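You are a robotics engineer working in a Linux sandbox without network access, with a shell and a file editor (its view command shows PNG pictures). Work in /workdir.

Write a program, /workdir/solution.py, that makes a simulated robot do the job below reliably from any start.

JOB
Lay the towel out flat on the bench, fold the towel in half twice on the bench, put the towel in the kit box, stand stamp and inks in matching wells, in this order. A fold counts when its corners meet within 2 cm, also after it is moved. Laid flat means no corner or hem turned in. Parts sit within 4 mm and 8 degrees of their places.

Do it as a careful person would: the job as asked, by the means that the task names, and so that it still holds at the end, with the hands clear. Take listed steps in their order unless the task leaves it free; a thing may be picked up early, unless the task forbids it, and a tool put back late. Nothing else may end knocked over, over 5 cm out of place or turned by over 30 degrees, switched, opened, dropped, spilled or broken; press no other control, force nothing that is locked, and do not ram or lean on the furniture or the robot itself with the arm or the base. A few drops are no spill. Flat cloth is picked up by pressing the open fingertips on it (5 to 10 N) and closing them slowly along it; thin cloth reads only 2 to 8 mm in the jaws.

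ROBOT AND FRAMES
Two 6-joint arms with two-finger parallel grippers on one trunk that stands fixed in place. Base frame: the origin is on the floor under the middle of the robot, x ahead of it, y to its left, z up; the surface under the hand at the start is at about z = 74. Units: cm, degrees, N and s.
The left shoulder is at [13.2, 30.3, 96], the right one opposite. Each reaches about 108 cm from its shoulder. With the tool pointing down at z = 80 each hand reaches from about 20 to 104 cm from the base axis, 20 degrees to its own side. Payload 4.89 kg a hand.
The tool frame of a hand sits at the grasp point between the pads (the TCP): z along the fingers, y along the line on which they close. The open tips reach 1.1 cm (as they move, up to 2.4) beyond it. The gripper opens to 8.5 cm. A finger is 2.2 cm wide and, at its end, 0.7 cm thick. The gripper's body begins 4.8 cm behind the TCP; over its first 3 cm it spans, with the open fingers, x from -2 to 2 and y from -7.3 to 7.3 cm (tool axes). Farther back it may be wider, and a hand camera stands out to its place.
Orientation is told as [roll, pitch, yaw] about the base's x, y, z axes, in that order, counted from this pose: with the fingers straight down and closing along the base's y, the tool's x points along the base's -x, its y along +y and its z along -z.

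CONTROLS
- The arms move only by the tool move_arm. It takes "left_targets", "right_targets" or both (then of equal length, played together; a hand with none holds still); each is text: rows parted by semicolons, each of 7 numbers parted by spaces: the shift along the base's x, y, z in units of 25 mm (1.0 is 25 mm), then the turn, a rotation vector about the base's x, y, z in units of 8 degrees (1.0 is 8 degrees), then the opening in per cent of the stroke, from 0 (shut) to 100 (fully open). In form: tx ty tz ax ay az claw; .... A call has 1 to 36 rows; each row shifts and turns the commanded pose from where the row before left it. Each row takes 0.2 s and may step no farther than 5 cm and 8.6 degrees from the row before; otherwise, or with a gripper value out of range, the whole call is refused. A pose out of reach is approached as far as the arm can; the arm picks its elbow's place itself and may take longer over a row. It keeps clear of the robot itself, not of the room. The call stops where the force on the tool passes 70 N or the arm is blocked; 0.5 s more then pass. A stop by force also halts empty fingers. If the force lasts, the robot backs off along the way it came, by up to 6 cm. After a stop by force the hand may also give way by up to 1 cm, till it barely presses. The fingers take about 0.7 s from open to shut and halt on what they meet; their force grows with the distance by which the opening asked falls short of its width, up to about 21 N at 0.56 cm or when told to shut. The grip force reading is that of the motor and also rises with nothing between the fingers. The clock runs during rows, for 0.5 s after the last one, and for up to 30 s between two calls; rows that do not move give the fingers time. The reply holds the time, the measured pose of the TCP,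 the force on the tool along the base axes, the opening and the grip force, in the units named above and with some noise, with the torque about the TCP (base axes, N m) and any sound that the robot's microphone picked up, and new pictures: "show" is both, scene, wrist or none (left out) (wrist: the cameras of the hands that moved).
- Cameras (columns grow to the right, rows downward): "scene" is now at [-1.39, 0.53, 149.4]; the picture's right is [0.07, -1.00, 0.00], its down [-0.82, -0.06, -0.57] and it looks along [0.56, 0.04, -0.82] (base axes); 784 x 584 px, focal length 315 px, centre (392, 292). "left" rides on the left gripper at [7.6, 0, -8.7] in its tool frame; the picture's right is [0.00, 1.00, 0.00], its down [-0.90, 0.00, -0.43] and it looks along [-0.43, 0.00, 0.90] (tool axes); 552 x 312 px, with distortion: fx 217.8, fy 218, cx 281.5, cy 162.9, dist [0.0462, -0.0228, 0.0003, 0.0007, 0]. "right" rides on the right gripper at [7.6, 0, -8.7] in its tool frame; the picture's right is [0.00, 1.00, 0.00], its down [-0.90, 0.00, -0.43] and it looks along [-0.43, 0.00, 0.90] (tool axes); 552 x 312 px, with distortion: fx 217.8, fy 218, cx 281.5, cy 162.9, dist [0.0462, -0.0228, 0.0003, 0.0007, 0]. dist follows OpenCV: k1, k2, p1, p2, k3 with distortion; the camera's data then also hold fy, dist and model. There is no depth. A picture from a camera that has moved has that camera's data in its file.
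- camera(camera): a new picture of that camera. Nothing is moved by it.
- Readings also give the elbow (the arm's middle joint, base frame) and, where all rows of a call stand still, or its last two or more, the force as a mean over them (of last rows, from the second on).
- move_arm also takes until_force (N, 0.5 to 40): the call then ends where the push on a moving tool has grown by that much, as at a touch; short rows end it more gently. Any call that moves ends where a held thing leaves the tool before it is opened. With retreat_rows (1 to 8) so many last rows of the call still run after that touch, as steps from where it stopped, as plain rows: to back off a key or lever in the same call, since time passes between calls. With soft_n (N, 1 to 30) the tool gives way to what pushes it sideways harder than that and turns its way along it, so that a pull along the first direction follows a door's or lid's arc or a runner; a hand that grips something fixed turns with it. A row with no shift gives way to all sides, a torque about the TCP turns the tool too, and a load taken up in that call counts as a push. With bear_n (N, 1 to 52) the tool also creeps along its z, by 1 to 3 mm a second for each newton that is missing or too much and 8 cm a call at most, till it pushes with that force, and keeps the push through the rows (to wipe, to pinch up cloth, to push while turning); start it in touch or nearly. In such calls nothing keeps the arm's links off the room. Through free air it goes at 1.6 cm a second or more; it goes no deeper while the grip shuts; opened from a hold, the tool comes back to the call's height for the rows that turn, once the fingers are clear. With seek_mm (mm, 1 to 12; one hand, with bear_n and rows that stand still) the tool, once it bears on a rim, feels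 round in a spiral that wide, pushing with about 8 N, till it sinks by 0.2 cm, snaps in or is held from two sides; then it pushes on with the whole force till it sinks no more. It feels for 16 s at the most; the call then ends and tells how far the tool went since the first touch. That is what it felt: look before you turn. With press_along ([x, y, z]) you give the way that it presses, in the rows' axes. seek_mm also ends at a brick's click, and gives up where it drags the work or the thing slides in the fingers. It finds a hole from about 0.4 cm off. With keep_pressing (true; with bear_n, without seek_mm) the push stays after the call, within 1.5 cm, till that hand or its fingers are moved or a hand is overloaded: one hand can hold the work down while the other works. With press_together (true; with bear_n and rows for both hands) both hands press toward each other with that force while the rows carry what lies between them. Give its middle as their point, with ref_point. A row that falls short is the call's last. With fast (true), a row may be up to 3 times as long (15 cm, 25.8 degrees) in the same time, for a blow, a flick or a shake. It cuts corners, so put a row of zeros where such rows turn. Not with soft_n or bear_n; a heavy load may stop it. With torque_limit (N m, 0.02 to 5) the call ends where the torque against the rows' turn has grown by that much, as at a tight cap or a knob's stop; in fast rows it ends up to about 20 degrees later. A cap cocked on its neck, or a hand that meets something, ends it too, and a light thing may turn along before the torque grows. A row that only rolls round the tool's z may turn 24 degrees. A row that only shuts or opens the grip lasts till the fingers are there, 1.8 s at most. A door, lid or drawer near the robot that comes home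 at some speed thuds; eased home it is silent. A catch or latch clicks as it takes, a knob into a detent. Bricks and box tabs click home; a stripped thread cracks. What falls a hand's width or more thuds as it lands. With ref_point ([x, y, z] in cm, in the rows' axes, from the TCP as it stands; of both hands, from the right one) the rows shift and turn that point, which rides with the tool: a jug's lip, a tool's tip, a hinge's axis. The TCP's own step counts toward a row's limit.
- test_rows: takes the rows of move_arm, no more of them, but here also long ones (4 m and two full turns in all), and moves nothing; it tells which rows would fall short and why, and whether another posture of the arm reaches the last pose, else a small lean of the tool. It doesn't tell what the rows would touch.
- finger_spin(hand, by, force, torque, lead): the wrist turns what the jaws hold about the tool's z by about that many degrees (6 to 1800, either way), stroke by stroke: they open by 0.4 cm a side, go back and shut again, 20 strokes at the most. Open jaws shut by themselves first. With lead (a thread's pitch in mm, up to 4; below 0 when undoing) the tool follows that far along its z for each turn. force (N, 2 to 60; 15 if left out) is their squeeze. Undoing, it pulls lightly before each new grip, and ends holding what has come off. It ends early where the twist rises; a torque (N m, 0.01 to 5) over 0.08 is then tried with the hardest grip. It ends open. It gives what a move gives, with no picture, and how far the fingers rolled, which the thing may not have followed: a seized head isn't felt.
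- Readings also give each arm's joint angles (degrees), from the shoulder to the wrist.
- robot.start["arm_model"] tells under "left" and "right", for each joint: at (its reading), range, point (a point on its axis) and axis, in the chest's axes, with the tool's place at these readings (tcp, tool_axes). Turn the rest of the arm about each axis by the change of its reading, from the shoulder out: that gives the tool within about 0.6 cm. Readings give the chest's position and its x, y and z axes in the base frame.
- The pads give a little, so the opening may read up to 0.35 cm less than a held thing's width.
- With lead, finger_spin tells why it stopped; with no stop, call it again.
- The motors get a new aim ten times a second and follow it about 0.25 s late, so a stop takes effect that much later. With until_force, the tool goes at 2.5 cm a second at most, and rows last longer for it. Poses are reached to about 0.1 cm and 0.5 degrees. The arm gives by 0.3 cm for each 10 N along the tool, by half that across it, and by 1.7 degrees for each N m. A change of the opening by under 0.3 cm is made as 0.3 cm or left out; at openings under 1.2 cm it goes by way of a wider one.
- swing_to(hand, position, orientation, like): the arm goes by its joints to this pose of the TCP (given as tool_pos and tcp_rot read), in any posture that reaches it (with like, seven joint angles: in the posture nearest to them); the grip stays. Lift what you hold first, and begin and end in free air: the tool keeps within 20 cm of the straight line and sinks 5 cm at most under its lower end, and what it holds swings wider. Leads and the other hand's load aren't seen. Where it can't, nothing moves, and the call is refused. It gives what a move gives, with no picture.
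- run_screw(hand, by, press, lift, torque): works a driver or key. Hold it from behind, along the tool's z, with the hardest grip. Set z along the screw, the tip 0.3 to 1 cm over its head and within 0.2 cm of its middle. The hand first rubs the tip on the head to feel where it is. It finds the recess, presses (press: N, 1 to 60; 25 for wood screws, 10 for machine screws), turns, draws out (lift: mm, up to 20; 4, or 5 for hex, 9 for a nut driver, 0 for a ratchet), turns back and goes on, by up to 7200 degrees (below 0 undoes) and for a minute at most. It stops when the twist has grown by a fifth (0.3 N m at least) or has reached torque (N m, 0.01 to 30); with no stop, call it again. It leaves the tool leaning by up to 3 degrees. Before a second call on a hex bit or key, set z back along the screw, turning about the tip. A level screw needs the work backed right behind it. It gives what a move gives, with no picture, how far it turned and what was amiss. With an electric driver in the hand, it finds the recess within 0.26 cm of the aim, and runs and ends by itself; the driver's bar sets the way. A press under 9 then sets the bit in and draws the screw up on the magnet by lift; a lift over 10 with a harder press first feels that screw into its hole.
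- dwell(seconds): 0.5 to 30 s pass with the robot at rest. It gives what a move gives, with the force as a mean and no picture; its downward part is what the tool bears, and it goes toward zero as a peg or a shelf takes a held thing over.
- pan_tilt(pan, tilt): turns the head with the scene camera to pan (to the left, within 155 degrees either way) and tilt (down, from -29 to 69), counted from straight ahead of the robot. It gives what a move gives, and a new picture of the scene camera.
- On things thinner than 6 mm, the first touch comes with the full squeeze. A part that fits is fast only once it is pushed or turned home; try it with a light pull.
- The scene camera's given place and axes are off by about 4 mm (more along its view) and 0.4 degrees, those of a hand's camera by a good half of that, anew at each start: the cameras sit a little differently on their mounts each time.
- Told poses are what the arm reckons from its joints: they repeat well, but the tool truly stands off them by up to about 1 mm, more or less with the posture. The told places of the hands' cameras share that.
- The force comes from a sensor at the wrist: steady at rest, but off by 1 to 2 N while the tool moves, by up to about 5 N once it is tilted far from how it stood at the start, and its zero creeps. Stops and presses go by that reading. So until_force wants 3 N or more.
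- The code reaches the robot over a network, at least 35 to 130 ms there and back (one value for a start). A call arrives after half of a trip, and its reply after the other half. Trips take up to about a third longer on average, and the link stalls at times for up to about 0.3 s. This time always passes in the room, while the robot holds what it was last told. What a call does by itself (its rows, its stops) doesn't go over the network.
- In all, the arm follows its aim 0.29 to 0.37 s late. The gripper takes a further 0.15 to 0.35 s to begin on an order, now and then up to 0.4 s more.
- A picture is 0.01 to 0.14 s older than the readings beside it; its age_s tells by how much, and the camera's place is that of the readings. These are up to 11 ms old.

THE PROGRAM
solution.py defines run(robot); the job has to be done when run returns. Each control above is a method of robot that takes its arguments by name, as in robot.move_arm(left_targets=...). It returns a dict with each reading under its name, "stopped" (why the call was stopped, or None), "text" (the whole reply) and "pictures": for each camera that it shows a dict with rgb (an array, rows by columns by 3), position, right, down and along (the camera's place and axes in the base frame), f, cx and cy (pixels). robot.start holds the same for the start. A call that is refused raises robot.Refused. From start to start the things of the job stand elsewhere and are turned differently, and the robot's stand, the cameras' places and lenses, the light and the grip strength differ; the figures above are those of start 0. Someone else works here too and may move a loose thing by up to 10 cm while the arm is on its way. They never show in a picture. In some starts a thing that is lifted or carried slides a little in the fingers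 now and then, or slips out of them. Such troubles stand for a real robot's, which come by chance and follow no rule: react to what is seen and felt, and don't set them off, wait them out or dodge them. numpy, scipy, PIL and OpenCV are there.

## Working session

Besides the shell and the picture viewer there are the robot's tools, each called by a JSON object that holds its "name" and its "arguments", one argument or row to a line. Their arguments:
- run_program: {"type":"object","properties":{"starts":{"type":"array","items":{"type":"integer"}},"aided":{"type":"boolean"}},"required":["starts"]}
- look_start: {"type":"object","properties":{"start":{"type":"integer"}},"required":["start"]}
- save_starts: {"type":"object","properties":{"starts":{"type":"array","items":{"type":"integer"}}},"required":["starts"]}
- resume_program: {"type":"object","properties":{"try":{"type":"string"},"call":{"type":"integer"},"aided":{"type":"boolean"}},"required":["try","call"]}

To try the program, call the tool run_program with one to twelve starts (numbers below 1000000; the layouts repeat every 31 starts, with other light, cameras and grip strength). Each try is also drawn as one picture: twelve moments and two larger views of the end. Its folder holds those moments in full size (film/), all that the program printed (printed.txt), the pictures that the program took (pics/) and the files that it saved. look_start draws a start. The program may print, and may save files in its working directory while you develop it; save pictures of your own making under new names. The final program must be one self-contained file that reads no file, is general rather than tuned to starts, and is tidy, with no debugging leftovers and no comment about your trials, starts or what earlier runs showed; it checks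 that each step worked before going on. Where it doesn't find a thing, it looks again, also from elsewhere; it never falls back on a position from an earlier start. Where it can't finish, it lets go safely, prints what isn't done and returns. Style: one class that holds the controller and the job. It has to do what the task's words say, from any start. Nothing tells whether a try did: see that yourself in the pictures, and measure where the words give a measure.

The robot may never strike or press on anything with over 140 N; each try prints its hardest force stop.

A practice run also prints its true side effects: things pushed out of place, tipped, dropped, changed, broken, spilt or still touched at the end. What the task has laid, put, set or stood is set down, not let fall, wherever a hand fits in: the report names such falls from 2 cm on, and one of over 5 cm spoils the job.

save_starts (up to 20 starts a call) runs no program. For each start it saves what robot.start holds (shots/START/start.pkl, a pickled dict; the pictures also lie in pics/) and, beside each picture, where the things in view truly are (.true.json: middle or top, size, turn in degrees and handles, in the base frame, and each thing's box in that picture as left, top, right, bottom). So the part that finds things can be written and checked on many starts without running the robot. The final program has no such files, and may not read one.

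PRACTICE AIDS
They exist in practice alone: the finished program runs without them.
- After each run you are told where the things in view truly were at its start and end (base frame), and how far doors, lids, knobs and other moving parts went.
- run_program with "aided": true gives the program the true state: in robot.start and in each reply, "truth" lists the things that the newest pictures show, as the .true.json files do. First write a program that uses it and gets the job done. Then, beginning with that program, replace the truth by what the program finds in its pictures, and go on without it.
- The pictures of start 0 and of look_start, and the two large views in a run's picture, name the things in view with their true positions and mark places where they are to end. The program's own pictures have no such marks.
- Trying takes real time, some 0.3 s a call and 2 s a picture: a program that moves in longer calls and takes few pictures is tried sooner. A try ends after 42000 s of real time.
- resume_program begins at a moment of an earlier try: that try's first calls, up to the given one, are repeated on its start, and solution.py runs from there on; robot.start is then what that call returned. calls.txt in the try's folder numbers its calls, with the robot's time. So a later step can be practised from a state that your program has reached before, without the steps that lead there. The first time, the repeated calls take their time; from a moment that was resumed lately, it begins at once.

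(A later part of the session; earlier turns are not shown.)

```bash
cd /workdir && cat src/60_fold.py dev/x.py dev/gaps.py
```

```text
    # ------------------------------------------------------------------ folding and boxing
    # Both hands pinch up the ends of a crease and lift it, so that the two halves hang side by
    # side.  Drawn along as they come down, the hems trail out evenly and lie on each other.

    def inspect(self, long, short, tolerance):
        """The outline of the folded towel, which has to be a clean rectangle of this size."""
        shape = self.find_towel(20 + 0.68 * long)
        if min(max(self.misfit(shape, *size)) for size in permutations((long, short))) > tolerance:
            raise RuntimeError("the towel's corners don't meet")
        return shape

    def crease_of(self, shape, heading, layers):
        """The line to lift an outline by, across the side that runs most nearly along a heading."""
        corners = self.box_round(shape).corners
        sides = np.roll(corners, -1, axis=0) - corners
        sides = (sides - np.roll(sides, 2, axis=0)) / 2
        heading += self.wrap(self.heading(max(sides, key=np.linalg.norm)) - heading, 90)
        length, width = ((sides @ self.toward(heading + turn)).max() for turn in (0, 90))
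        return self.crease_at(corners.mean(axis=0), heading, length, width, layers)

    def crease_at(self, centre, heading, length, width, layers):
        """The middle line of a towel that is to be halved, with the length that will hang from it."""
        return SimpleNamespace(middle=centre, heading=heading, layers=layers, sense=0,
                               span=width - 2 * GRIP_INSET, drop=(length - RIDGE_OPENING) / 2)

    def crease_after(self, crease, berth):
        """The next line to lift the towel by, once it is halved onto a berth."""
        if crease.layers == 2:
            return self.changed(crease, middle=berth.end, heading=berth.heading, layers=4)
        return self.crease_at(self.middle_on(crease, berth), berth.heading + 90, crease.span + 2 * GRIP_INSET,
                              crease.drop + RIDGE_OPENING / 2 + 0.3, 2)

    def middle_on(self, crease, berth):
        return berth.end - (crease.drop / 2 - 1) * self.toward(berth.heading)

    def fold_lengthwise(self, shape):
        """Fold the flat towel into a long strip.  Gives the crease for the second fold."""
        missing = self.box_round(shape).missing
        plan = self.plan_lift(self.crease_of(shape, self.site.angle, 1))
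        self.pick_up(plan, self.pinch_ridge)
        self.fly(plan, self.swing_down)
        self.release_ridge()
        self.find_box()
        self.mark_obstacles()
        crease = self.crease_of(self.inspect(TOWEL_LONG, PAD_SHORT, STRIP_TOLERANCE), plan.berth.heading + 90, 2)
        # The fuller of the two upper corners is the one to go underneath: it is less apt to turn in.
        return self.changed(crease, sense=np.sign(missing @ [1, -1, 1, -1]))

    def fold_across(self, crease):
        """Fold the strip in half and open the hands at its crease.  Gives the way on into the box."""
        plan = self.plan_lift(crease)
        self.pick_up(plan, self.pinch_ruck)
        self.fly(plan, self.swing_down)
        self.ease_jaws(plan.berth.heading, RESTING_OPENING)
        self.call("dwell", seconds=3.0)
        self.check_pad(plan)
        return plan

    def check_pad(self, plan):
        """See from where the hands are that no layer has fallen out of the folded towel."""
        shape = self.silhouette([self.picture(hand) for hand in HANDS], self.towel_near, 25, 0.15)
        return shape

    def box_towel(self, plan):
        """Lift the folded towel by its last crease into the bay, and see that it lies inside."""
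        self.ease_jaws(plan.berth.heading, 0.0)
        self.fly(plan.sequel, self.draw_down)
        self.release_ridge()
        self.find_box()
        shape = self.inspect(PAD_LONG, PAD_SHORT, PAD_TOLERANCE)
        if self.depth_in_bay(shape.outline).min() < -1.0:
            raise RuntimeError("the towel hangs over the wall of the box")

    def berths_in_bay(self):
        """The ways into the bay: over a wall, which keeps the hems trailing, or else straight down."""
        return [SimpleNamespace(end=self.box.bay + BAY_REACH * way, heading=self.heading(way),
                                floor=TRAY_Z, profile=BAY_LANDING[skip:], trouble=6.0 * skip)
                for skip in (0, 1) for way in (-self.box.along, self.box.along)]

    def berths_on_bench(self, crease):
        """Free places to lay a crease within reach of both hands, the handiest first."""
        ends = self.bench.grid.points[::3, ::3, :2].reshape(-1, 2)
        ends = ends[(np.linalg.norm(ends - crease.middle, axis=1) < 45) & (self.elbow_room(ends) > 0)]
        run, berths = crease.drop + LANDING[0][1] - 3, []
        for turn in range(-180, 180, 15):
            way, along = self.toward(crease.heading + turn), self.toward(crease.heading + turn + 90)
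            patch = (PATCH * [run + 2, crease.span + 2 * GRIP_INSET] - [run / 2 - 1, 0]) @ [way, along]
            again = self.crease_after(crease, SimpleNamespace(end=ends, heading=crease.heading + turn)).middle
            margins = [self.elbow_room(ends[:, None] + patch).min(axis=1) - 2.5]
            for hand, arm in self.arms.items():
                own = ends + SIDE[hand] * along[1] * crease.span / 2 * along - arm.base[:2]
                spans = np.linalg.norm([own, own - run * way], axis=2)
                margins += [*0.6 * (100 - spans), *0.6 * (spans - 32),
                            0.5 * (92 - np.linalg.norm(again - arm.base[:2], axis=1))]
            trouble = (np.exp(-0.6 * np.array(margins)).sum(axis=0)
                       + np.linalg.norm(ends - run * way - crease.middle, axis=1) / 300
                       + (self.wrap(turn, 180) / (90 * crease.layers)) ** 2)
            best = trouble.argmin()
            if margins[0][best] > -2:
                berths.append(SimpleNamespace(end=ends[best], heading=crease.heading + turn,
                                              floor=BENCH_Z, profile=LANDING, trouble=trouble[best]))
        return sorted(berths, key=lambda berth: berth.trouble)[:12]

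    @staticmethod
    def strain(hold):
        return sum(grip.cost for grip in hold.values())

    def holds_on(self, crease):
        """The ways for both hands to stand on the ends of a crease, the most upright first."""
        line, holds = np.array([*crease.middle, BENCH_Z + 1.0, crease.heading, 0.0]), []
        for side in (1, -1):
            ways = [[list(self.leanings(hand, SimpleNamespace(offset=side * SIDE[hand] * crease.span / 2,
                                                              turn=turn, pose=None), line))
                     for turn in (-90, 90)] for hand in HANDS]
            holds += [self.cheapest(dict(zip(HANDS, options)), RIDGE_OPENING) for options in product(*ways)]
        return sorted(filter(None, holds), key=self.strain)

    def leanings(self, hand, grip, line):
        """The ways to hold one end of a line (x, y, z, heading, wished tilt) after the grip's last pose.

        The fingers lean along the line, nearly as they pinched it, and tilt round it.
        """
        way = self.toward(line[3])
        along = self.leftward(way)
        if grip.pose is None:
            before = []
            options = [dict(lean=lean, pinched=lean, tilt=0, cost=(lean / 20) ** 2) for lean in range(-35, 36, 7)]
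        else:
            before = [grip.pose]
            options = [dict(lean=grip.pinched + bend, tilt=tilt,
                            cost=(bend / 12) ** 2 + ((tilt - line[4]) / 45) ** 2 + ((tilt - grip.tilt) / 70) ** 2)
                       for bend, tilt in product((0, -9, 9, -18, 18), grip.tilt + np.arange(-30, 31, 10))]
        for option in options:
            upright = self.at(line[:2] + grip.offset * along, line[2], line[3] + grip.turn, option["lean"] * along)
            tilting = self.turn_of(self.at(line, 0.0, 0.0, -option["tilt"] * way))
            pose = self.unwound(hand, self.pose_of(upright[:3], tilting * self.turn_of(upright)))
            if self.manageable(hand, pose, *before):
                yield self.changed(grip, pose=pose, **option)

    def flight(self, crease, berth, turn):
        """The lines by which a crease rises, turns by this much on its way, and lands on a berth."""
        way, heading = self.toward(berth.heading), crease.heading + turn
        sense = np.sign(way @ self.toward(heading))
        landing = [[*berth.end - (back * crease.drop + more_back) * way,
                    berth.floor + up * crease.drop + more_up, heading, sense * tilt]
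                   for back, more_back, up, more_up, tilt in berth.profile]
        count = int(max(abs(turn) / 22, self.gap(crease.middle, landing[0]) / 14)) + 1
        lines = np.linspace([*crease.middle, 0.0, crease.heading, 0.0], landing[0], 4 * count + 1)
        under = lines[:, :2] + np.multiply.outer(np.linspace(-0.5, 0.5, 7) * crease.span, self.toward(lines[:, 3] + 90).T)
        lines[:, 2] = ndimage.maximum_filter1d(self.ground(under, 3.5).max(axis=0), 7) + crease.drop + 2
        return np.vstack([lines[::4], landing])

    def plan_lift(self, crease):
        plan = self.easiest_lift(crease, self.holds_on(crease), 60.0)
        if plan is None:
            raise RuntimeError("the two hands can't carry the towel from where it lies")
        return plan

    def easiest_lift(self, crease, firsts, budget, look_ahead=True):
        """The way to lift and lay a crease that is easiest, counting the lift to follow; or None."""
        best = None
        for berth in self.berths_in_bay() if crease.layers == 4 else self.berths_on_bench(crease):
            for plan in self.flights(crease, berth, firsts, budget):
                if look_ahead and plan.cost < budget:
                    self.add_sequel(plan, budget - plan.cost)
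                if plan.cost < budget:
                    best, budget = plan, 0.9 * plan.cost - 0.3
        return best

    def add_sequel(self, plan, budget):
        """Plan the next lift too.  For the way into the box the hands stay as they are."""
        crease = self.crease_after(plan.crease, plan.berth)
        if crease.layers == 4:
            crease = self.changed(crease, heading=crease.heading + 90 * (1 - plan.sense), sense=plan.sense)
            plan.sequel = self.easiest_lift(crease, plan.holds[-1:], budget, False)
            plan.cost += plan.sequel.cost if plan.sequel else np.inf
        else:
            plan.sequel = self.easiest_lift(crease, self.holds_on(crease), min(budget, 25.0), False)
            plan.cost += plan.sequel.cost if plan.sequel else 25.0

    def flights(self, crease, berth, firsts, budget):
        """The series of holds that take a crease to a berth.

        Their sense is 1 if the half that lies ahead of the crease comes to lie underneath, else -1.
        """
        turns = {sense: self.wrap(berth.heading - crease.heading + 90 * (1 - sense)) for sense in (1, -1)}
        for (sense, turn), first in product(turns.items(), firsts):
            holds, lines = [first], self.flight(crease, berth, turn)
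            cost = berth.trouble + 2 * self.strain(first) + (turn / 120) ** 2 + 4.0 * (sense == -crease.sense)
            cost += 2.0 * (lines[:, 2].max() > TRAY_Z + STAMP_HEIGHT + crease.drop)
            while cost < budget and len(holds) <= len(lines) and abs(turn) < 150:
                holds.append(self.cheapest({hand: list(self.leanings(hand, grip, lines[len(holds) - 1]))
                                            for hand, grip in holds[-1].items()}, 1.0))
                cost += self.strain(holds[-1]) / 3 if holds[-1] else np.inf
            if cost < budget and len(holds) > len(lines):
                yield SimpleNamespace(cost=cost, holds=holds, crease=crease, berth=berth, sense=sense)

    def pick_up(self, plan, grasp):
        way = self.toward(plan.crease.heading)
        stands = {hand: self.shifted(grip.pose, -plan.sense * CREASE_BIAS[plan.crease.layers] * way)
                  for hand, grip in plan.holds[0].items()}
        self.travel({hand: self.aside(hand, stand) for hand, stand in stands.items()}, opening=RIDGE_OPENING)
        self.go({hand: [self.shifted(stand, z=BENCH_Z + 7)] for hand, stand in stands.items()})
        grasp(stands, way)

    def fly(self, plan, land):
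        """Lift the crease that the hands have pinched, and lay it on its berth."""
        self.go({hand: [self.shifted(self.pose(hand), z=BENCH_Z + 6)] for hand in HANDS}, step=1.0)
        if min(map(self.width, HANDS)) < FIRM:
            raise RuntimeError("a hand has not got hold of the towel")
        paths = {hand: np.array([hold[hand].pose for hold in plan.holds]) for hand in HANDS}
        stretch = TAUTNESS / 2 * (paths["left"] - paths["right"]) * [1, 1, 0, 0, 0, 0]
        paths = {hand: path + SIDE[hand] * stretch for hand, path in paths.items()}
        count = len(plan.berth.profile)
        self.carry({hand: path[1:-count] for hand, path in paths.items()}, step=2.0, ease=6)
        self.towel_near = self.middle_on(plan.crease, plan.berth)
        land({hand: path[-count:] for hand, path in paths.items()})

    def swing_down(self, paths):
        """Swing the hems back as they come down: landing upright, the lowest would turn under."""
        swings = {hand: [high + (low - high) * [ahead, ahead, down, ahead, ahead, ahead] for ahead, down in SWING]
                  for hand, (high, low, _) in paths.items()}
        self.carry({hand: [paths[hand][0], swing[0]] for hand, swing in swings.items()}, step=1.6, ease=5)
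        self.play({hand: self.pose(hand) + swing[1:] - swing[0] for hand, swing in swings.items()},
                  [1] * (len(SWING) - 1), fast=True)
        self.draw_down({hand: path[-1:] for hand, path in paths.items()})

    def draw_down(self, paths):
        self.carry(paths, step=1.6, ease=3)

    def aside(self, hand, pose):
        """A pose above this one, and well away from the other hand."""
        return self.at(pose[:2] + 12 * self.unit(self.parked(hand)[:2] - self.parked(OTHER[hand])[:2]),
                       BENCH_Z + 13, pose[3], pose[4:6] / 2)

    def pinch_ridge(self, poses, way, opening=RIDGE_OPENING):
        """Press the open fingertips on the cloth and gather it up between them."""
        self.go({hand: [self.shifted(pose, z=BENCH_Z + 2.5)] for hand, pose in poses.items()}, opening=opening)
        self.settle(poses)
        self.stroke(dict.fromkeys(poses, 0 * way), 0.0, RIDGE_FORCE, (4, 9, 3))

    def ease_jaws(self, heading, opening):
        """Open or shut the jaws on a laid crease by moving the upper fingers only."""
        paths = {}
        for hand in HANDS:
            pose = self.pose(hand)
            across = self.turn_of(pose).apply([0.0, 1.0, 0.0])
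            across *= -np.sign(across[:2] @ self.toward(heading))
            goal = pose + [*0.4 * (opening - self.opening[hand]) * across, 0, 0, 0]
            paths[hand] = [pose if opening else goal, goal]
            self.opening[hand] = opening
        self.play(paths, [1, 2] if opening else [2, 3])

    def pinch_ruck(self, poses, way):
        """Pinch up both layers of a halved towel.

        At the hems a pinch would take the upper layer only.  So the folded side is lifted first,
        which raises a ruck in both, and the other hand shuts on that.
        """
        first, second = sorted(HANDS, key=lambda hand: poses[hand][:2] @ self.leftward(way))
        self.opening[second] = 8.0
        for more in (0.0, 0.7, 1.2):
            self.pinch_ridge({first: poses[first]}, way, RIDGE_OPENING + more)
            pinched = self.width(first)
            self.go({first: [self.raised(self.pose(first), RUCK_LIFT)], second: [self.pose(second)]}, step=1.0)
            if self.width(first) > max(FOURFOLD[0], 0.6 * pinched):
                break
        for height in RUCK_GRIPS:
            self.go({second: [self.shifted(poses[second], z=BENCH_Z + height)]}, step=2.0, opening=8.0)
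            self.set_jaws([second], 0.0)
            if FOURFOLD[0] < self.width(second) < FOURFOLD[1] or height == RUCK_GRIPS[-1]:
                break
            self.lift([second], 2.0, opening=8.0)
            self.lift([first], 1.5, step=1.0)

    def release_ridge(self):
        """Open both hands, draw them back along the fingers, and part them."""
        self.set_jaws(HANDS, 1.8)
        poses = {hand: self.pose(hand) for hand in HANDS}
        self.move({hand: [pose - [*5.5 * self.fingers_of(pose), 0, 0, 0], self.aside(hand, pose)]
                   for hand, pose in poses.items()}, step=2.5)

@guarded
def run(j):
    j.survey(); log('>> @site',j.site.centre,j.site.angle)
    while j.state['time']<520:
        j.phase=''; shape=j.lay_flat(); log('>> FLAT',j.n,'%d'%j.state['time'])
        try: folds(j,shape)
        except RuntimeError as e:
            log('>> ERR',j.n,str(e)[:100]); j.phase=''; j.put_down()
class Late(Exception): pass
def _limited(self,*a):
    if self.state['time']>(900 if self.phase else 720): raise Late()
around('find_towel',_limited)
Dev.limit=930

Dev.phase=''; STRIP_TOLERANCE=PAD_TOLERANCE=9
F_=lambda v:' '.join('%.1f'%x for x in v)
def K_(j,tag):
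    if 'towel' not in j.truth: return
    K=np.array(j.truth['towel']['own_corners']); l,r=j.pose('left')[:2],j.pose('right')[:2]; fr=j.toward(j.plan.berth.heading); m=j.plan.berth.end
    if j.holding(): m=(l+r)/2; n=j.leftward(j.unit(l-r)); e={h:j.plan.holds[-1][h].pose[:2] for h in HANDS}; fr=n*np.sign(j.leftward(e['left']-e['right'])@fr)
    A=np.array([[*fr,0],[*j.leftward(fr),0],[0,0,1]]); D=K[:,None]-K[None] if j.phase!='f1' else (K-K[::-1])[None]
    log('>> K',j.phase+'.'+tag,j.n,str(r1((K-[*m,74.1])@A.T)).replace(' ',''),'| %.1f/%.1f'%(np.linalg.norm(D[...,:2],axis=2).max(),np.linalg.norm(D,axis=2).max()),'| top',round(j.truth['towel']['top_z']-74,1),'w',*[j.width(h) for h in HANDS])
def around(name,pre=None,post=None):
    f=getattr(Dev,name)
    def wrapper(self,*a,**k):
        if pre: pre(self,*a)
        r=f(self,*a,**k)
        if post: post(self,r,*a)
        return r
    setattr(Dev,name,wrapper)
I_=lambda v:str(np.round(v).astype(int).tolist()).replace(' ','')
def _fly(j,p,land):
    c=p.crease; j.phase={1:'f1',2:'f2',4:'bx'}[c.layers]; j.plan=p; j.leg=0; H=p.holds
    log('>> PLAN %s>%s c%.1f sense %d/%d span %.1f drop %.1f'%(r1([*c.middle,c.heading]),I_([*p.berth.end,p.berth.heading]),p.cost,p.sense,c.sense,c.span,c.drop),*[I_([H[0][h].turn])+I_([x[h].lean for x in H])+I_([x[h].tilt/10 for x in H]) for h in HANDS])
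    if j.truth: j.picture('scene')
around('fly',_fly)
def _pre(j,*a):
    if j.phase and j.leg==0: K_(j,'pin')
def _post(j,*a):
    if j.phase and (j.leg==0 or j.pose('left')[2]<80): K_(j,'hang' if j.leg==0 else 'laid')
    j.leg=1
around('carry',_pre,_post)
def _keep(j,s,tag):
    if s is None: return
    b=j.box_round(s); j.keep('shape%03d'%j.n,dict(tag=tag,outline=s.outline,cut=s.cut,truth=j.truth.get('towel'),end=j.plan.berth.end,heading=j.plan.berth.heading))
    if b: log('>> V',tag,j.n,'sides',F_(b.sides),'miss',F_(b.missing),'stray %.1f'%b.stray,'area %.0f'%s.area,'cut',s.cut.sum())
def _seen(j,s,*a): K_(j,'see'); _keep(j,s,j.phase)
around('inspect',None,_seen)
def _pad(j,s,*a):
    _seen(j,s)
    if s: j.draw(s,'v%03d'%j.n)
around('check_pad',None,_pad)
def folds(j,shape):
    j.call('pan_tilt',pan=j.heading(j.site.centre+j.box.centre),tilt=48.)
    j.box_towel(j.fold_across(j.fold_lengthwise(shape))); log('>> BOXED',j.n,round(j.state['time']))
```

```bash
cd /workdir && for s in 13 16 18 22 25; do echo == $s; grep -E '^>> (FLAT|PLAN|K f1.see|K f2.pin|K f2.see|K bx.see|ERR|BOXED)' runs/080_start$s/log.txt | cut -c1-170; done | tail -n +10; python3 tmp/eb.py 080
```

```text
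>> ERR 144 the towel hangs over the wall of the box
>> FLAT 257 619
>> PLAN [78.5, 23.4, -2.6]>[66,2,-183] c2.6 sense -1/0 span 42.4 drop 14.8 [-90][0,0,0,0,0,0,0,0][0,0,0,0,-1,-1,-1,-2] [-90][0,0,0,0,0,0,0,0][0,0,0,0,-1,-1,-1,-2]
>> K f1.see 276 [[-15.4,-23.7,0.4],[-15.1,23.5,0.8],[-14.9,23.6,0.2],[-15.5,-23.8,0.0]] | 0.2/0.6 | top 1.3 w 8.51 1.85
>> PLAN [72.9, 0.9, -93.5]>[69,-16,-108] c4.0 sense 1/1 span 13.0 drop 21.5 [90][7,7,7,7,7,7,7][0,0,0,0,0,1,2] [-90][-14,-14,-14,-14,-14,-14,-14][0,2,4,5,5,2,2]
>> K f2.pin 298 [[-14.5,7.8,0.4],[15.6,3.4,0.7],[15.9,3.2,0.2],[-14.6,8.0,0.0]] | 30.9/30.9 | top 11.5 w 0.33 0.4
>> K f2.see 306 [[-16.2,10.2,0.2],[-14.9,6.0,0.0],[-17.0,5.6,0.0],[-15.5,10.0,0.0]] | 4.7/4.7 | top 5.9 w 2.84 2.79
>> PLAN [69.0, -16.5, -108.5]>[28,19,-180] c0.8 sense 1/1 span 13.0 drop 21.5 [90][7,7,7,7,7,7,7,7,7,7][2,1,0,0,0,0,0,0,-1,-3] [-90][-14,-14,-14,-14,-14,-14,-14,-14,-14,-
>> K bx.see 319 [[-16.0,10.0,1.0],[-15.4,7.6,0.5],[-17.2,7.5,0.8],[-15.7,9.8,0.5]] | 2.7/2.7 | top 4.5 w 8.51 1.8
>> BOXED 319 800
== 16
>> FLAT 107 210
>> PLAN [89.0, 4.4, 2.2]>[75,-2,-178] c11.6 sense -1/0 span 42.6 drop 14.7 [-90][0,0,0,0,0,0,0][0,0,-1,-3,-3,-2,-3] [-90][0,0,0,0,0,0,0][0,0,-2,-3,-3,-2,-3]
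>> K f1.see 127 [[-15.3,-23.5,0.0],[-15.7,23.7,0.0],[-13.8,24.7,0.7],[-15.3,-22.4,1.0]] | 2.2/2.3 | top 1.7 w 8.48 1.82
>> ERR 127 the two hands can't carry the towel from where it lies
>> FLAT 196 418
>> PLAN [89.1, 3.9, -1.4]>[75,2,-181] c13.0 sense -1/0 span 43.1 drop 14.7 [-90][0,0,0,0,0,0,0][0,0,-1,-3,-3,-2,-3] [-90][0,0,0,0,0,0,0][0,0,-1,-3,-3,-2,-3]
>> K f1.see 216 [[-15.4,-23.9,0.7],[-15.5,23.4,0.4],[-15.3,23.6,0.0],[-15.3,-23.6,0.2]] | 0.3/0.6 | top 0.9 w 8.48 1.82
>> ERR 216 the two hands can't carry the towel from where it lies
>> FLAT 271 607
>> PLAN [88.6, 4.1, -0.7]>[93,-14,-31] c19.5 sense 1/0 span 42.9 drop 14.8 [-90][0,0,0,0,0,0,0][0,0,0,0,0,-1,-4] [-90][0,0,0,0,0,0,0][0,0,0,0,0,1,2]
>> K f1.see 292 [[-14.4,23.9,0.0],[-15.2,-22.8,1.0],[-15.3,-23.4,0.0],[-13.0,24.3,0.0]] | 1.5/1.5 | top 1.8 w 8.51 1.82
>> PLAN [87.6, -10.2, 57.8]>[74,-14,13] c7.1 sense 1/1 span 13.4 drop 21.6 [-90][-21,-21,-21,-21,-21,-21,-21,-21,-21][0,0,0,0,0,0,0,1,3] [90][-7,-7,-7,-7,-7,-7,-7,-7,-7][
>> K f2.pin 302 [[18.8,8.6,0.0],[-18.7,6.2,0.9],[-19.5,6.5,0.0],[19.4,7.3,0.0]] | 38.9/38.9 | top 8.9 w 0.38 0.35
>> K f2.see 311 [[-18.3,10.7,0.1],[-19.8,7.4,1.4],[-21.5,7.2,0.0],[-21.1,8.0,0.0]] | 4.8/4.8 | top 3.9 w 2.82 2.75
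>> PLAN [73.5, -13.5, 12.8]>[60,29,0] c2.4 sense 1/1 span 13.4 drop 21.6 [-90][-21,-21,-21,-21,-21,-21,-21,-21,-21,-21,-21][3,1,0,0,0,0,1,1,0,0,0] [90][-7,-7,-7,-7,-7,-7,
>> K bx.see 324 [[-17.9,10.6,2.0],[-19.2,8.3,1.9],[-20.6,8.3,0.6],[-20.2,9.2,0.6]] | 3.5/3.8 | top 3.5 w 8.51 1.79
>> ERR 324 the towel hangs over the wall of the box
== 18
>> FLAT 109 235
>> PLAN [88.3, 4.7, 0.5]>[74,-2,-180] c9.1 sense -1/0 span 42.5 drop 14.6 [-90][0,0,0,0,0,0,0][0,0,-1,-3,-3,-2,-3] [-90][0,0,0,0,0,0,0][0,0,-1,-3,-3,-2,-3]
>> K f1.see 128 [[-15.4,23.7,0.0],[-15.3,-23.6,0.0],[-15.6,-24.2,0.9],[-15.5,22.9,0.6]] | 0.8/1.1 | top 1.2 w 8.53 1.8
>> ERR 128 the two hands can't carry the towel from where it lies
>> FLAT 203 474
>> PLAN [87.9, 4.7, 0.2]>[74,-2,-180] c6.4 sense -1/0 span 42.3 drop 14.9 [-90][0,0,0,0,0,0,0][0,0,-1,-3,-3,-2,-3] [-90][0,0,0,0,0,0,0][0,0,-1,-3,-3,-2,-3]
>> K f1.see 223 [[-15.6,23.8,0.7],[-15.6,-23.6,0.0],[-15.4,-23.8,0.0],[-15.5,23.7,0.0]] | 0.3/0.7 | top 0.9 w 8.53 1.76
>> ERR 223 the two hands can't carry the towel from where it lies
== 22
>> FLAT 84 179
>> PLAN [91.6, -0.2, 2.7]>[75,-3,-177] c27.7 sense -1/0 span 42.9 drop 14.8 [-90][0,0,0,0,0,0][0,0,-3,-3,-2,-1] [-90][0,0,0,0,0,0][0,-1,-3,-3,-2,-3]
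>> K f1.see 104 [[-15.0,-23.8,0.0],[-15.2,23.5,0.0],[-15.3,24.0,0.1],[-15.0,-23.3,0.5]] | 0.5/0.7 | top 1.3 w 8.51 1.76
>> ERR 104 the two hands can't carry the towel from where it lies
== 25
>> FLAT 89 186
>> PLAN [64.0, 10.3, 0.2]>[63,12,165] c1.6 sense -1/0 span 43.8 drop 14.9 [-90][0,0,0,0,0,0,0,0][0,0,0,0,-1,-1,-1,-2] [-90][0,0,0,0,0,0,0,0][0,0,0,0,0,0,-1,-2]
>> K f1.see 110 [[-15.7,23.4,0.0],[-15.5,-23.9,0.0],[-15.7,-23.8,0.4],[-15.9,23.6,0.0]] | 0.3/0.5 | top 0.9 w 8.5 1.75
>> PLAN [69.9, 10.7, 255.6]>[57,22,91] c2.7 sense -1/-1 span 13.0 drop 21.8 [90][7,7,7,7,7,7,7][0,0,0,-2,-2,-2,-3] [-90][-7,-7,-7,-7,-7,-7,-7][0,1,1,0,0,-1,0]
>> K f2.pin 120 [[-20.2,-7.6,0.0],[19.3,-8.4,0.0],[19.7,-8.6,0.1],[-20.3,-7.8,0.1]] | 40.0/40.0 | top 7.9 w 0.32 0.38
>> K f2.see 128 [[-21.7,-9.4,0.0],[-21.7,-8.2,0.0],[-19.6,-10.6,0.0],[-21.2,-9.8,0.1]] | 3.2/3.2 | top 2.9 w 2.8 2.8
>> PLAN [57.0, 22.5, 270.6]>[70,-31,0] c1.6 sense -1/-1 span 13.0 drop 21.8 [90][7,7,7,7,7,7,7,7,7,7,7][-3,-1,0,0,0,0,0,0,0,0,0] [-90][-7,-7,-7,-7,-7,-7,-7,-7,-7,-7,-7][0
>> K bx.see 140 [[-21.9,-8.7,0.7],[-22.0,-8.3,0.5],[-20.6,-10.1,0.5],[-21.6,-9.2,0.7]] | 2.3/2.3 | top 3.4 w 1.78 8.5
>> BOXED 140 349
>> FLAT 277 649
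>> PLAN [65.1, 9.4, 0.6]>[50,10,-179] c2.0 sense -1/0 span 43.7 drop 14.8 [-90][0,0,0,0,0,0,0][0,0,0,0,0,-1,-1] [-90][0,0,0,0,0,0,0][0,0,0,0,0,-1,-2]
>> K f1.see 296 [[-15.7,23.5,0.0],[-15.4,-23.8,0.0],[-15.3,-23.5,0.8],[-15.7,23.8,0.0]] | 0.3/0.9 | top 1.3 w 8.5 1.75
>> PLAN [56.6, 11.1, -88.6]>[57,22,-254] c2.8 sense -1/-1 span 12.9 drop 21.9 [-90][-14,-14,-14,-14,-14,-14,-14][0,0,0,-1,-1,-1,-1] [90][7,7,7,7,7,7,7][0,0,0,0,0,-1,-3]
>> K f2.pin 306 [[-19.4,-7.5,0.0],[19.6,-8.5,0.0],[19.2,-8.5,0.7],[-19.3,-7.8,0.1]] | 39.0/39.0 | top 8.1 w 0.35 0.32
>> K f2.see 314 [[-20.7,-9.4,0.2],[-20.7,-9.2,0.0],[-18.8,-11.6,0.0],[-20.0,-10.1,0.3]] | 3.0/3.0 | top 3.3 w 2.76 2.83
>> PLAN [57.0, 22.5, -73.6]>[48,-32,-180] c1.2 sense -1/-1 span 12.9 drop 21.9 [-90][-14,-14,-14,-14,-14,-14,-14,-14,-14,-14,-14][-1,0,0,0,0,-1,-2,-2,-1,0,0] [90][7,7,7,7
>> K bx.see 326 [[-20.7,-9.6,0.6],[-20.8,-9.5,0.5],[-19.1,-10.8,0.5],[-19.7,-10.5,0.6]] | 2.1/2.1 | top 3.7 w 1.75 8.47
>> ERR 326 the towel hangs over the wall of the box
080:1  2103 |f1  0.0  0.0 -0.7  0.1 |pin y  7.7  7.8  6.9  7.6 |hang y 10.0  9.3  9.2  9.7 z  0.2  0.2  0.0  3.0 |laid y 11.7  9.5 10.3 10.6 x  3.0  0.0  0.0  1.7 0.46 0.46
080:2  1230 |f1  0.2 -0.5 -0.2  0.3 |pin y  5.7  5.2  5.6  5.8 |hang y  7.1  6.7  6.8  7.2 z  1.8  0.0  0.7  1.2 |laid y  8.4  7.7  7.4  7.4 x  1.9  0.0  0.3  0.1 0.4 0.32
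080:5  2103 |f1  0.2 -0.1 -0.6  0.0 |pin y  3.1  3.2  1.3  1.6 |hang y  5.0  5.0  2.5  3.3 z  0.8  0.9  0.0  1.4 |laid y  5.7  5.7  2.6  3.0 x  2.0  1.3  0.0  0.8 0.48 0.33
080:6  1230 |f1  0.6 -0.5 -0.9  0.7 |pin y  8.9  7.7  6.2  7.9 |hang y 10.0  8.2  6.8  9.6 z  2.3  0.0  3.4  4.7 |laid y 10.4  7.9  6.7  9.7 x  3.2  0.0  3.2  4.3 0.36 0.36
080:8  2103 |f1 -1.8  0.2  0.2 -0.2 |pin y  3.3  5.2  4.7  4.8 |hang y  5.4  6.2  5.1  5.7 z  0.0  0.9  0.6  3.4 |laid y  7.1  6.8  6.2  6.7 x  1.5  0.7  0.0  2.3 0.37 0.48
080:11 3012 |f1  0.4  0.0  0.0  0.0 |pin y  5.6  4.9  6.3  6.3 |hang y  7.2  6.2  6.6  7.6 z  2.0  0.0  3.7  3.3 |laid y  7.7  7.1  8.7  9.0 x  3.1  0.0  3.5  3.5 0.42 0.42
080:13 3012 |f1  0.2 -0.2 -1.6  0.2 |pin y  4.6  2.9  4.8  6.3 |hang y  4.3  0.1  6.7  8.2 z  3.5  0.0  5.6  4.9 |laid y  5.8  0.4  6.0  7.9 x  5.1  0.0  5.1  3.6 0.35 0.4
080:16 3012 |f1  0.0  0.0  0.4 -1.5 |pin y  7.3  8.6  6.2  6.5 |hang y  7.7  9.7  6.8  6.6 z  0.3  1.8  2.0  0.0 |laid y  7.9 10.7  7.4  7.2 x  0.4  3.2  1.8  0.0 0.38 0.35
080:25 2103 |f1  0.0 -0.2  0.0  0.2 |pin y  8.6  8.4  7.6  7.8 |hang y  9.6  7.4  8.0  8.8 z  0.9  0.0  0.1  0.5 |laid y 10.4  7.9  9.1  9.5 x  2.1  0.0  0.0  0.5 0.32 0.38
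```

```bash
cd /workdir && cat src/00_head.py src/10_arm.py
```

```text
"""Lay a towel flat, fold it twice, put it in the kit box, then seat the stamp and the inks.

Units are cm, degrees and N, in the base frame.  A hand's pose is six numbers: the point where
its shut fingertips meet, its yaw, and its lean (a level vector toward which the fingers point,
as long as the angle by which they leave the vertical).
"""
from itertools import combinations, permutations, product
from types import SimpleNamespace

import cv2
import numpy as np
from scipy import ndimage
from scipy.spatial.transform import Rotation

HANDS = ("left", "right")
SIDE = {"left": 1.0, "right": -1.0}
OTHER = {"left": "right", "right": "left"}
NEAR, FAR = -1, 1               # the towel's two long sides, and the ways toward them

BENCH_Z = 74.0
STROKE = 8.5                    # widest opening of the jaws
TIP = 2.4                       # from the TCP to the shut fingertips
CAMERA_MOUNT = (-7.6, 0.0, 8.7 + TIP)   # a hand's camera, from its fingertips
FINGERTIP_HALVES = (0.9, 0.5)   # of the end face of the shut fingers
WRIST_RANGE = 168.0
MAX_LEAN = 42.0                 # at the bench; with more, the forearm comes down on things
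TRUNK_FRONT = 26.0              # a wrist stays ahead of this
ARM_GAP = 2.5                   # least room between the two arms
ROOM = (15.0, 135.0, -105.0, 115.0)     # x and y bounds of the bench map
WOOD = np.array([1.17, 1.0, 0.815])     # the bench's colour in a balanced picture
WOOD_WARMTH = 0.35

TOWEL_LONG, TOWEL_SHORT = 47.3, 34.4
TOWEL_AREA = TOWEL_LONG * TOWEL_SHORT
TOWEL_DIAGONAL = float(np.hypot(TOWEL_LONG, TOWEL_SHORT))
PAD_LONG, PAD_SHORT = TOWEL_LONG / 2, TOWEL_SHORT / 2      # the towel, folded twice
LAYER = 0.1                     # thickness of the cloth under a fingertip
FIRM = 0.135                    # jaws narrower than this hold cloth by its very edge
DOUBLED = 0.225                 # jaws wider than this hold more than one layer
FOURFOLD = (0.28, 0.8)          # jaws between these widths clamp four layers
OUTLINE_STEP = 0.2
PATCH = np.array(list(product(np.linspace(-0.5, 0.5, 9), repeat=2)))    # points all over a unit square
BITES = (2.6, 3.0, 3.8, 4.8)    # how much of a corner a pinch takes in, try after try
TRAIL_WIDTHS = (7, 10, 13, 14, 14, 12, 10, 8, 6)    # room beside a trailed towel, tail to head
FLING = ((-24, 0), (-16, 0), (-8, 0), (0, 0), (0, -2), (-7, -9), (-14, -17), (-17, -20))    # ahead, up
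HOVER = 0.12                    # of a smoothing finger above the cloth
GRIP_INSET = 2.2                # of a pinch from the end of a crease
RIDGE_OPENING, RIDGE_FORCE = 4.6, 10
RESTING_OPENING = 2.8
STRIP_TOLERANCE, PAD_TOLERANCE = 2.0, 2.0
RUCK_LIFT, RUCK_GRIPS = 3.9, (1.3, 1.5, 1.7)
TAUTNESS = 0.014                # by this share a carried crease is stretched
CREASE_BIAS = {1: 0.3, 2: 0.5}              # makes up for the lower half's longer way round the crease
BAY_REACH = 11.0                # from the middle of the bay to where the crease is let go
# Way still to go, and height: each a share of the hanging length and some cm.  Then the tilt.
LANDING = ((1, 15, 1, 2, 0), (1, -3, 1, -6, 10), (0, 0, 0, 1.1, 30))
BAY_LANDING = ((1, 7, 1, 1.5, 0), (1, 0, 1, -0.5, 0), (0.2, 0.5, 0.36, 0, 0), (0, 0, 0, 1.5, 0))
SWING = ((0.39, 0), (0, 0), (0.5, 0.125), (1, 1))      # shares ahead and down

WELL_PITCH, STAMP_PITCH = 5.4, 5.8
WELL_Z = BENCH_Z + 2.3          # top of the insert that holds the wells
RING_RADIUS = 2.47
CAP_RADIUS = 1.8
POT_HEIGHT = 4.9
STAMP_SIDE, BLOCK_HEIGHT, STAMP_HEIGHT = 3.8, 2.7, 6.3
KNOB_RADIUS = 1.28
TRAY_Z = BENCH_Z + 0.5          # floor of the tray, and of the box
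BOX_HALF, BOX_DEPTH = 14.5, 3.1
BAY_HALVES = np.array([13.8, 10.5])     # of the box's compartment for the towel
INKS = ("red", "yellow", "green", "blue")
PART_HEIGHT = {"stamp": STAMP_HEIGHT, **dict.fromkeys(INKS, POT_HEIGHT)}
GRIP_HEIGHT = {"stamp": BLOCK_HEIGHT, **dict.fromkeys(INKS, 2.4)}    # fingertips above a part's foot


class KitJob:
    """Controls the two arms and carries out the job."""

    def __init__(self, robot):
        self.robot = robot
        self.state = dict(robot.start)
        self.opening = {hand: self.state[hand + "_grip_width"] for hand in HANDS}
        self.arms = {hand: self.measure_arm(robot.start["arm_model"][hand]) for hand in HANDS}
        self.mount_error = {"left": np.zeros(3), "right": np.zeros(3), "scene": np.zeros(3)}
        self.wood_seen = {camera: [] for camera in self.mount_error}
        self.bench = None
        self.box = None
        self.parts = {}
        self.done = []
        self.site = None
        self.towel_near = None
        self.misses = []
        self.laid = []

    # ------------------------------------------------------------------ small geometry

    @staticmethod
    def changed(record, **fields):
        return SimpleNamespace(**{**vars(record), **fields})

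    @staticmethod
    def unit(vector):
        vector = np.asarray(vector, float)
        return vector / np.maximum(np.linalg.norm(vector, axis=-1, keepdims=True), 1e-9)

    @staticmethod
    def heading(vector):
        return float(np.degrees(np.arctan2(vector[1], vector[0])))

    @staticmethod
    def toward(degrees):
        return np.array([np.cos(np.radians(degrees)), np.sin(np.radians(degrees))])

    @staticmethod
    def leftward(vector):
        return np.array([-vector[1], vector[0]])

    @staticmethod
    def wrap(degrees, period=360.0):
        return (degrees + period / 2) % period - period / 2

    @staticmethod
    def gap(a, b):
        return float(np.linalg.norm(np.asarray(a)[:2] - np.asarray(b)[:2]))

    @staticmethod
    def at(point, z, yaw, lean=(0.0, 0.0)):
        return np.array([point[0], point[1], z, yaw, lean[0], lean[1]], float)

    @staticmethod
    def shifted(pose, by=(0.0, 0.0), z=None):
        pose = np.array(pose, float)
        pose[:2] += by
        if z is not None:
            pose[2] = z
        return pose

    @staticmethod
    def raised(pose, by):
        return pose + [0, 0, by, 0, 0, 0]

    def arc(self, first, last, profile):
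        """Poses between two others, each given by its share of the way and its height."""
        return [self.shifted(first + share * (last - first), z=BENCH_Z + height)
                for share, height in profile]

    # ------------------------------------------------------------------ arm model

    def measure_arm(self, model):
        """Link lengths and offsets of one arm, from the robot's own description."""
        points = np.array(model["point"]) + self.state["chest position"]
        normal = np.array(model["axis"][1])
        base, shoulder, _, elbow, wrist, _, flange = points

        def in_plane(vector):
            return np.linalg.norm(vector - normal * (vector @ normal))

        tcp = np.array(model["tcp"]) + self.state["chest position"]
        knuckle = (flange - wrist) @ model["axis"][5]
        return SimpleNamespace(
            base=base, upper=in_plane(elbow - shoulder), fore=in_plane(wrist - elbow),
            offset=(points[5] - base) @ normal, knuckle=abs(knuckle),
            hand=abs((tcp - wrist) @ model["axis"][6]) + TIP)

    @staticmethod
    def turn_of(pose):
        lean = Rotation.from_rotvec([pose[5], -pose[4], 0.0], degrees=True)
        return lean * Rotation.from_euler("z", pose[3], degrees=True)

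    def fingers_of(self, pose):
        angle = np.radians(np.hypot(pose[4], pose[5]))
        return np.append(np.sin(angle) * self.unit(pose[4:6]), -np.cos(angle))

    def pose_of(self, tip, turn):
        fingers = turn.apply([0.0, 0.0, -1.0])
        lean = np.degrees(np.arccos(np.clip(-fingers[2], -1, 1))) * self.unit(fingers[:2])
        pose = self.at(tip, tip[2], 0.0, lean)
        pose[3] = (self.turn_of(pose).inv() * turn).as_rotvec(degrees=True)[2]
        return pose

    def pose(self, hand):
        """The hand's present pose, with its yaw counted the way that the wrist can turn."""
        turn = Rotation.from_euler("xyz", self.state[hand + "_tcp_rot"], degrees=True)
        tip = self.state[hand + "_tool_pos"] + turn.apply([0.0, 0.0, -TIP])
        return self.unwound(hand, self.pose_of(tip, turn))

    def unwound(self, hand, pose):
        joints = self.posture(hand, pose)
        about = joints.bearing + joints.twist
        return self.at(pose, pose[2], about + self.wrap(pose[3] - about), pose[4:6])

    def posture(self, hand, pose):
        """Where the arm's joints are for a pose, and how much reach it has to spare."""
        arm = self.arms[hand]
        fingers = self.fingers_of(pose)
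        knuckle = pose[:3] - arm.hand * fingers
        out = (knuckle - arm.base)[:2]
        skew = np.arcsin(np.clip(arm.offset / np.linalg.norm(out), -1, 1))
        bearing = self.heading(out) - np.degrees(skew)
        ahead = np.append(self.toward(bearing), 0.0)
        normal = np.append(self.toward(bearing + 90), 0.0)
        forward = self.unit(np.cross(fingers, normal))
        corner = knuckle - arm.knuckle * forward
        wrist = corner - arm.offset * normal
        span = np.linalg.norm(wrist - arm.base)
        cosine = (arm.upper ** 2 + span ** 2 - arm.fore ** 2) / (2 * arm.upper * span)
        rise = np.arctan2(wrist[2] - arm.base[2], (wrist - arm.base) @ ahead)
        rise += np.arccos(np.clip(cosine, -1, 1))
        elbow = arm.base + arm.upper * (np.cos(rise) * ahead + [0.0, 0.0, np.sin(rise)])
        return SimpleNamespace(bearing=bearing, spare=arm.upper + arm.fore - span, elbow=elbow,
                               wrist=wrist, corner=corner, knuckle=knuckle,
                               inboard=arm.offset * normal,
                               cramped=span < 25 or (wrist - arm.base) @ ahead < 15,
                               twist=-self.heading(self.turn_of(pose).inv().apply(forward)))

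    def reachable(self, hand, pose):
        return self.posture(hand, pose).spare >= 0.7

    def comfortable(self, hand, pose, spare=1.2):
        """Whether the arm takes a pose with room to spare, in its joints and from the wall."""
        joints = self.posture(hand, pose)
        return (joints.spare >= spare and abs(joints.twist) < WRIST_RANGE and not joints.cramped
                and not self.overhang(hand, pose))

    def overhang(self, hand, pose):
        """By how much a hand is too near the bench's far edge, where a wall may stand."""
        if self.bench is None or pose[:2] @ self.bench.back < self.bench.depth - 35:
            return 0.0
        joints = self.posture(hand, pose)
        bulges = pose[:3] + self.turn_of(pose).apply([CAMERA_MOUNT, (0, 3, 8), (0, -3, 8)])
        bulges = np.vstack([bulges, joints.knuckle, joints.corner])
        return max((bulges[:, :2] @ self.bench.back).max() + 6.0 - self.bench.depth, 0.0)

    def allowed(self, hand, pose):
        """The nearest pose that is within reach and clear of the wall."""
        pose = self.leaned(hand, pose)
        excess = self.overhang(hand, pose)
        return self.shifted(pose, -excess * self.bench.back) if excess else pose

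    def leaned(self, hand, pose, way=None):
        """The pose, leaning just as far as the arm needs (outward unless told), else drawn in."""
        if self.reachable(hand, pose):
            return pose
        outward = self.unit(pose[:2] - self.arms[hand].base[:2])
        way = outward if way is None else way
        along, most = pose[4:6] @ way, np.clip(MAX_LEAN + pose[2] - BENCH_Z - 2, MAX_LEAN, 76)
        room = max(np.sqrt(max(along ** 2 + most ** 2 - pose[4:6] @ pose[4:6], 0)) - along, 0)

        def eased(amount):
            inward, lean = -max(amount - room, 0) * outward, min(amount, room) * way
            return pose + [*inward, 0, 0, *lean]

        low, high = 0.0, room + 30
        for _ in range(9):
            middle = (low + high) / 2
            low, high = (low, middle) if self.reachable(hand, eased(middle)) else (middle, high)
        return eased(high)

    def body(self, hand, pose, opening):
        """Spheres (x, y, z, radius) that cover the arm and its hand."""
        joints, base = self.posture(hand, pose), self.arms[hand].base
        turn = self.turn_of(pose)
        camera_side, closing, back = turn.apply([[-1, 0, 0], [0, 1, 0], [0, 0, 1]])
        tip, inboard = pose[:3], joints.inboard
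        limbs = [(base + inboard, joints.elbow + inboard, 7.5),
                 (joints.elbow + inboard, joints.elbow, 7.5),
                 (joints.elbow, joints.wrist, 5.0),
                 (joints.wrist - 0.1 * inboard, joints.corner, 5.0),
                 (1.2 * joints.corner - 0.2 * joints.knuckle, joints.knuckle, 4.7),
                 (joints.knuckle + 2 * back, tip + 11 * back, 4.7),
                 (tip + 11.5 * back - 2.5 * camera_side, tip + 12 * back + 8 * camera_side, 3.0)]
        for sign in (-1, 1):
            root = tip + 8 * back + sign * (2.5 + 0.3 * opening) * closing
            limbs.append((tip + back + sign * opening / 2 * closing, root, 2.2))
        spheres = []
        for start, end, radius in limbs:
            count = int(np.linalg.norm(end - start) / (0.6 * radius)) + 2
            spheres += [[*centre, radius] for centre in np.linspace(start, end, count)]
        return np.array(spheres)

    def headroom(self, pose, opening):
        """How far a hand, apart from its fingertips, stays above the bench and what is on it."""
        half = opening / 2
        stations = [(1.1, half + 1.3, 3.0), (2.0, half + 3.0, 5.0), (2.0, 6.4 + 0.22 * half, 8.5),
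                    (4.3, 2.5, 11.0)]
        outline = ndimage.zoom(stations, (2.5, 1), order=1)
        points = [(a * x, b * y, z) for x, y, z in outline for a in (-1, 1) for b in (-1, 1)]
        points += [(x, y, z) for x, z in ((-5.5, 10.0), (-9.8, 11.0)) for y in (-2.4, 2.4)]
        points = pose[:3] + self.turn_of(pose).apply(points)
        return float((points[:, 2] - self.ground(points, 1.0)).min())

    def ground(self, points, radius):
        """The height of what lies under these points, or this near to them."""
        return np.select([self.depth_in_bay(points) > radius, self.depth_in_box(points) > -radius,
                          self.clearance(points) < radius, self.on_bench(points) > -radius],
                         [TRAY_Z, TRAY_Z + BOX_DEPTH, TRAY_Z + STAMP_HEIGHT, BENCH_Z])

    def manageable(self, hand, pose, before=None):
        """Whether the arm takes a pose clear of everything, without unwinding its wrist on the way."""
        joints = self.posture(hand, pose)
        if joints.spare < 0.9 or before is not None and abs(joints.twist - self.posture(hand, before).twist) > 180:
            return False
        bulges = np.array([joints.knuckle, joints.corner, joints.wrist])
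        return (joints.knuckle[0] > TRUNK_FRONT and self.comfortable(hand, pose, 0.9)
                and (pose[2] > BENCH_Z + 15 or self.headroom(pose, 2.0) > 0.7
                     and (bulges[:, 2] - self.ground(bulges, 8.0)).min() > 9))

    def room_between(self, poses, opening=4.0):
        """The clear distance between the two arms at these poses."""
        return self.apart(*(self.body(hand, poses[hand], opening) for hand in HANDS))

    @staticmethod
    def apart(first, second):
        distance = np.linalg.norm(first[:, None, :3] - second[None, :, :3], axis=2)
        return float((distance - first[:, None, 3] - second[None, :, 3]).min())

    def cheapest(self, options, opening):
        """Of each hand's options (a pose and a cost), the best that keep the arms apart, or None."""
        bodies = {}
        for choice in sorted(product(*options.values()), key=lambda both: sum(o.cost for o in both)):
            for hand, option in zip(options, choice):
                if id(option) not in bodies:
                    bodies[id(option)] = self.body(hand, option.pose, opening)
            if len(choice) == 1 or self.apart(*(bodies[id(option)] for option in choice)) > ARM_GAP:
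                return dict(zip(options, choice))
        return None

    # ------------------------------------------------------------------ motion

    def call(self, control, **arguments):
        reply = getattr(self.robot, control)(**arguments)
        self.state.update(reply)
        return reply

    def send(self, rows, **options):
        targets = {hand + "_targets": "; ".join(" ".join(f"{value:.4f}" for value in row)
                                                for row in own) for hand, own in rows.items()}
        return self.call("move_arm", **targets, **options)

    def rows_along(self, hand, poses):
        turns = Rotation.concatenate([self.turn_of(pose) for pose in poses])
        tcp = poses[:, :3] - TIP * turns.apply([0.0, 0.0, -1.0])
        steps = (turns[1:] * turns[:-1].inv()).as_rotvec(degrees=True)
        claw = np.full(len(steps), np.clip(100 * self.opening[hand] / STROKE, 0, 100))
        return np.column_stack([np.diff(tcp, axis=0) / 2.5, steps / 8, claw])

    def timed(self, paths, step, ease):
        """Turn waypoints into one pose a row, in step for both hands and smoothed over `ease`."""
        routes = {}
        for hand, waypoints in paths.items():
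            stops = [self.pose(hand)]
            stops += [self.unwound(hand, self.allowed(hand, pose)) for pose in waypoints]
            legs = [np.linspace(a, b, 13)[1:] for a, b in zip(stops, stops[1:])]
            routes[hand] = np.array(stops[:1] + [self.allowed(hand, p) for p in np.vstack(legs)])
        effort = 1e-6
        for hand, route in routes.items():
            rows = self.rows_along(hand, route)
            effort = np.maximum(effort, np.linalg.norm(rows[:, :3], axis=1) * 2.5 / step)
            effort = np.maximum(effort, np.linalg.norm(rows[:, 3:6], axis=1))
        clock = np.concatenate([[0.0], np.cumsum(effort)])
        ticks = np.linspace(0.0, clock[-1], int(np.ceil(clock[-1])) + 1)
        ticks = np.pad(ticks, ease - 1, mode="edge")
        window = np.ones(ease) / ease
        return {hand: np.column_stack([np.convolve(np.interp(ticks, clock, column), window, "valid")
                                       for column in route.T]) for hand, route in routes.items()}

    def move(self, paths, step=4.5, ease=2, opening=None, **options):
        """Lead each hand through its waypoints.  True if nothing stopped it and it got there."""
        if opening is not None:
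            self.opening.update({hand: opening for hand in paths})
        routes = self.timed(paths, step, ease)
        for first in range(0, len(next(iter(routes.values()))) - 1, 35):
            rows = {}
            for hand, route in routes.items():
                part = route[first + 1:first + 36]
                part = part + np.outer(np.linspace(1, 0, len(part) + 1)[1:],
                                       self.pose(hand) - route[first])
                rows[hand] = self.rows_along(hand, np.vstack([self.pose(hand), part, part[-1]]))
            try:
                if self.send(rows, **options)["stopped"]:
                    return False
            except self.robot.Refused:
                return False
        return all(np.linalg.norm(self.pose(hand)[:3] - route[-1, :3]) < 1.5
                   for hand, route in routes.items())

    def play(self, paths, counts, **options):
        """Lead each hand through its waypoints in one call, with so many rows to each."""
        clock, rows = np.cumsum([0, *counts]), {}
        for hand, path in paths.items():
            columns = [np.interp(range(clock[-1] + 1), clock, column)
                       for column in np.vstack([self.pose(hand), path]).T]
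            rows[hand] = self.rows_along(hand, np.column_stack(columns))
        return self.send(rows, **options)

    def go(self, paths, **options):
        """A move that has to arrive."""
        if not self.move(paths, **options):
            raise RuntimeError(self.state["stopped"] or "a hand did not get to its place")

    def set_jaws(self, hands, opening):
        self.opening.update({hand: opening for hand in hands})
        self.send({hand: [[0, 0, 0, 0, 0, 0, 100 * opening / STROKE]] for hand in hands})

    def width(self, hand):
        return self.state[hand + "_grip_width"]

    def risen(self, hand, z):
        """The hand's pose, upright and at least this high."""
        pose = self.pose(hand)
        return self.at(pose, max(pose[2], z), pose[3])

    def travel(self, goals, over=BENCH_Z + 12, **options):
        """Take empty hands to their goals, high enough to pass over all that is on the bench."""
        def paths():
            return {hand: [self.risen(hand, over), self.shifted(goal, z=max(goal[2], over)), goal]
                    for hand, goal in goals.items()}

        if len(goals) == 1:
            self.make_way(*paths().popitem())
        if not self.move(paths(), **options):
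            if self.state["stopped"]:
                raise RuntimeError(self.state["stopped"])
            self.park(*(hand for hand in HANDS if hand not in self.holding()))
            self.go(paths(), **options)

    def make_way(self, hand, waypoints):
        """Park the idle arm if it stands in the way of the working one."""
        idle, stops = OTHER[hand], [self.pose(hand), *waypoints]
        poses = np.vstack([np.linspace(a, b, 5) for a, b in zip(stops, stops[1:])])
        room = min(self.room_between({hand: self.leaned(hand, pose), idle: self.pose(idle)}, STROKE)
                   for pose in poses)
        if room < 6 and idle not in self.holding():
            self.park(idle)

    def parked(self, hand):
        aside = 14.0 if hand == "left" else 4.0
        return self.at(self.arms[hand].base[:2] + [42.0, aside], BENCH_Z + 26, 0.0)

    def park(self, *hands):
        self.go({hand: [self.risen(hand, BENCH_Z + 14), self.parked(hand)] for hand in hands})
```

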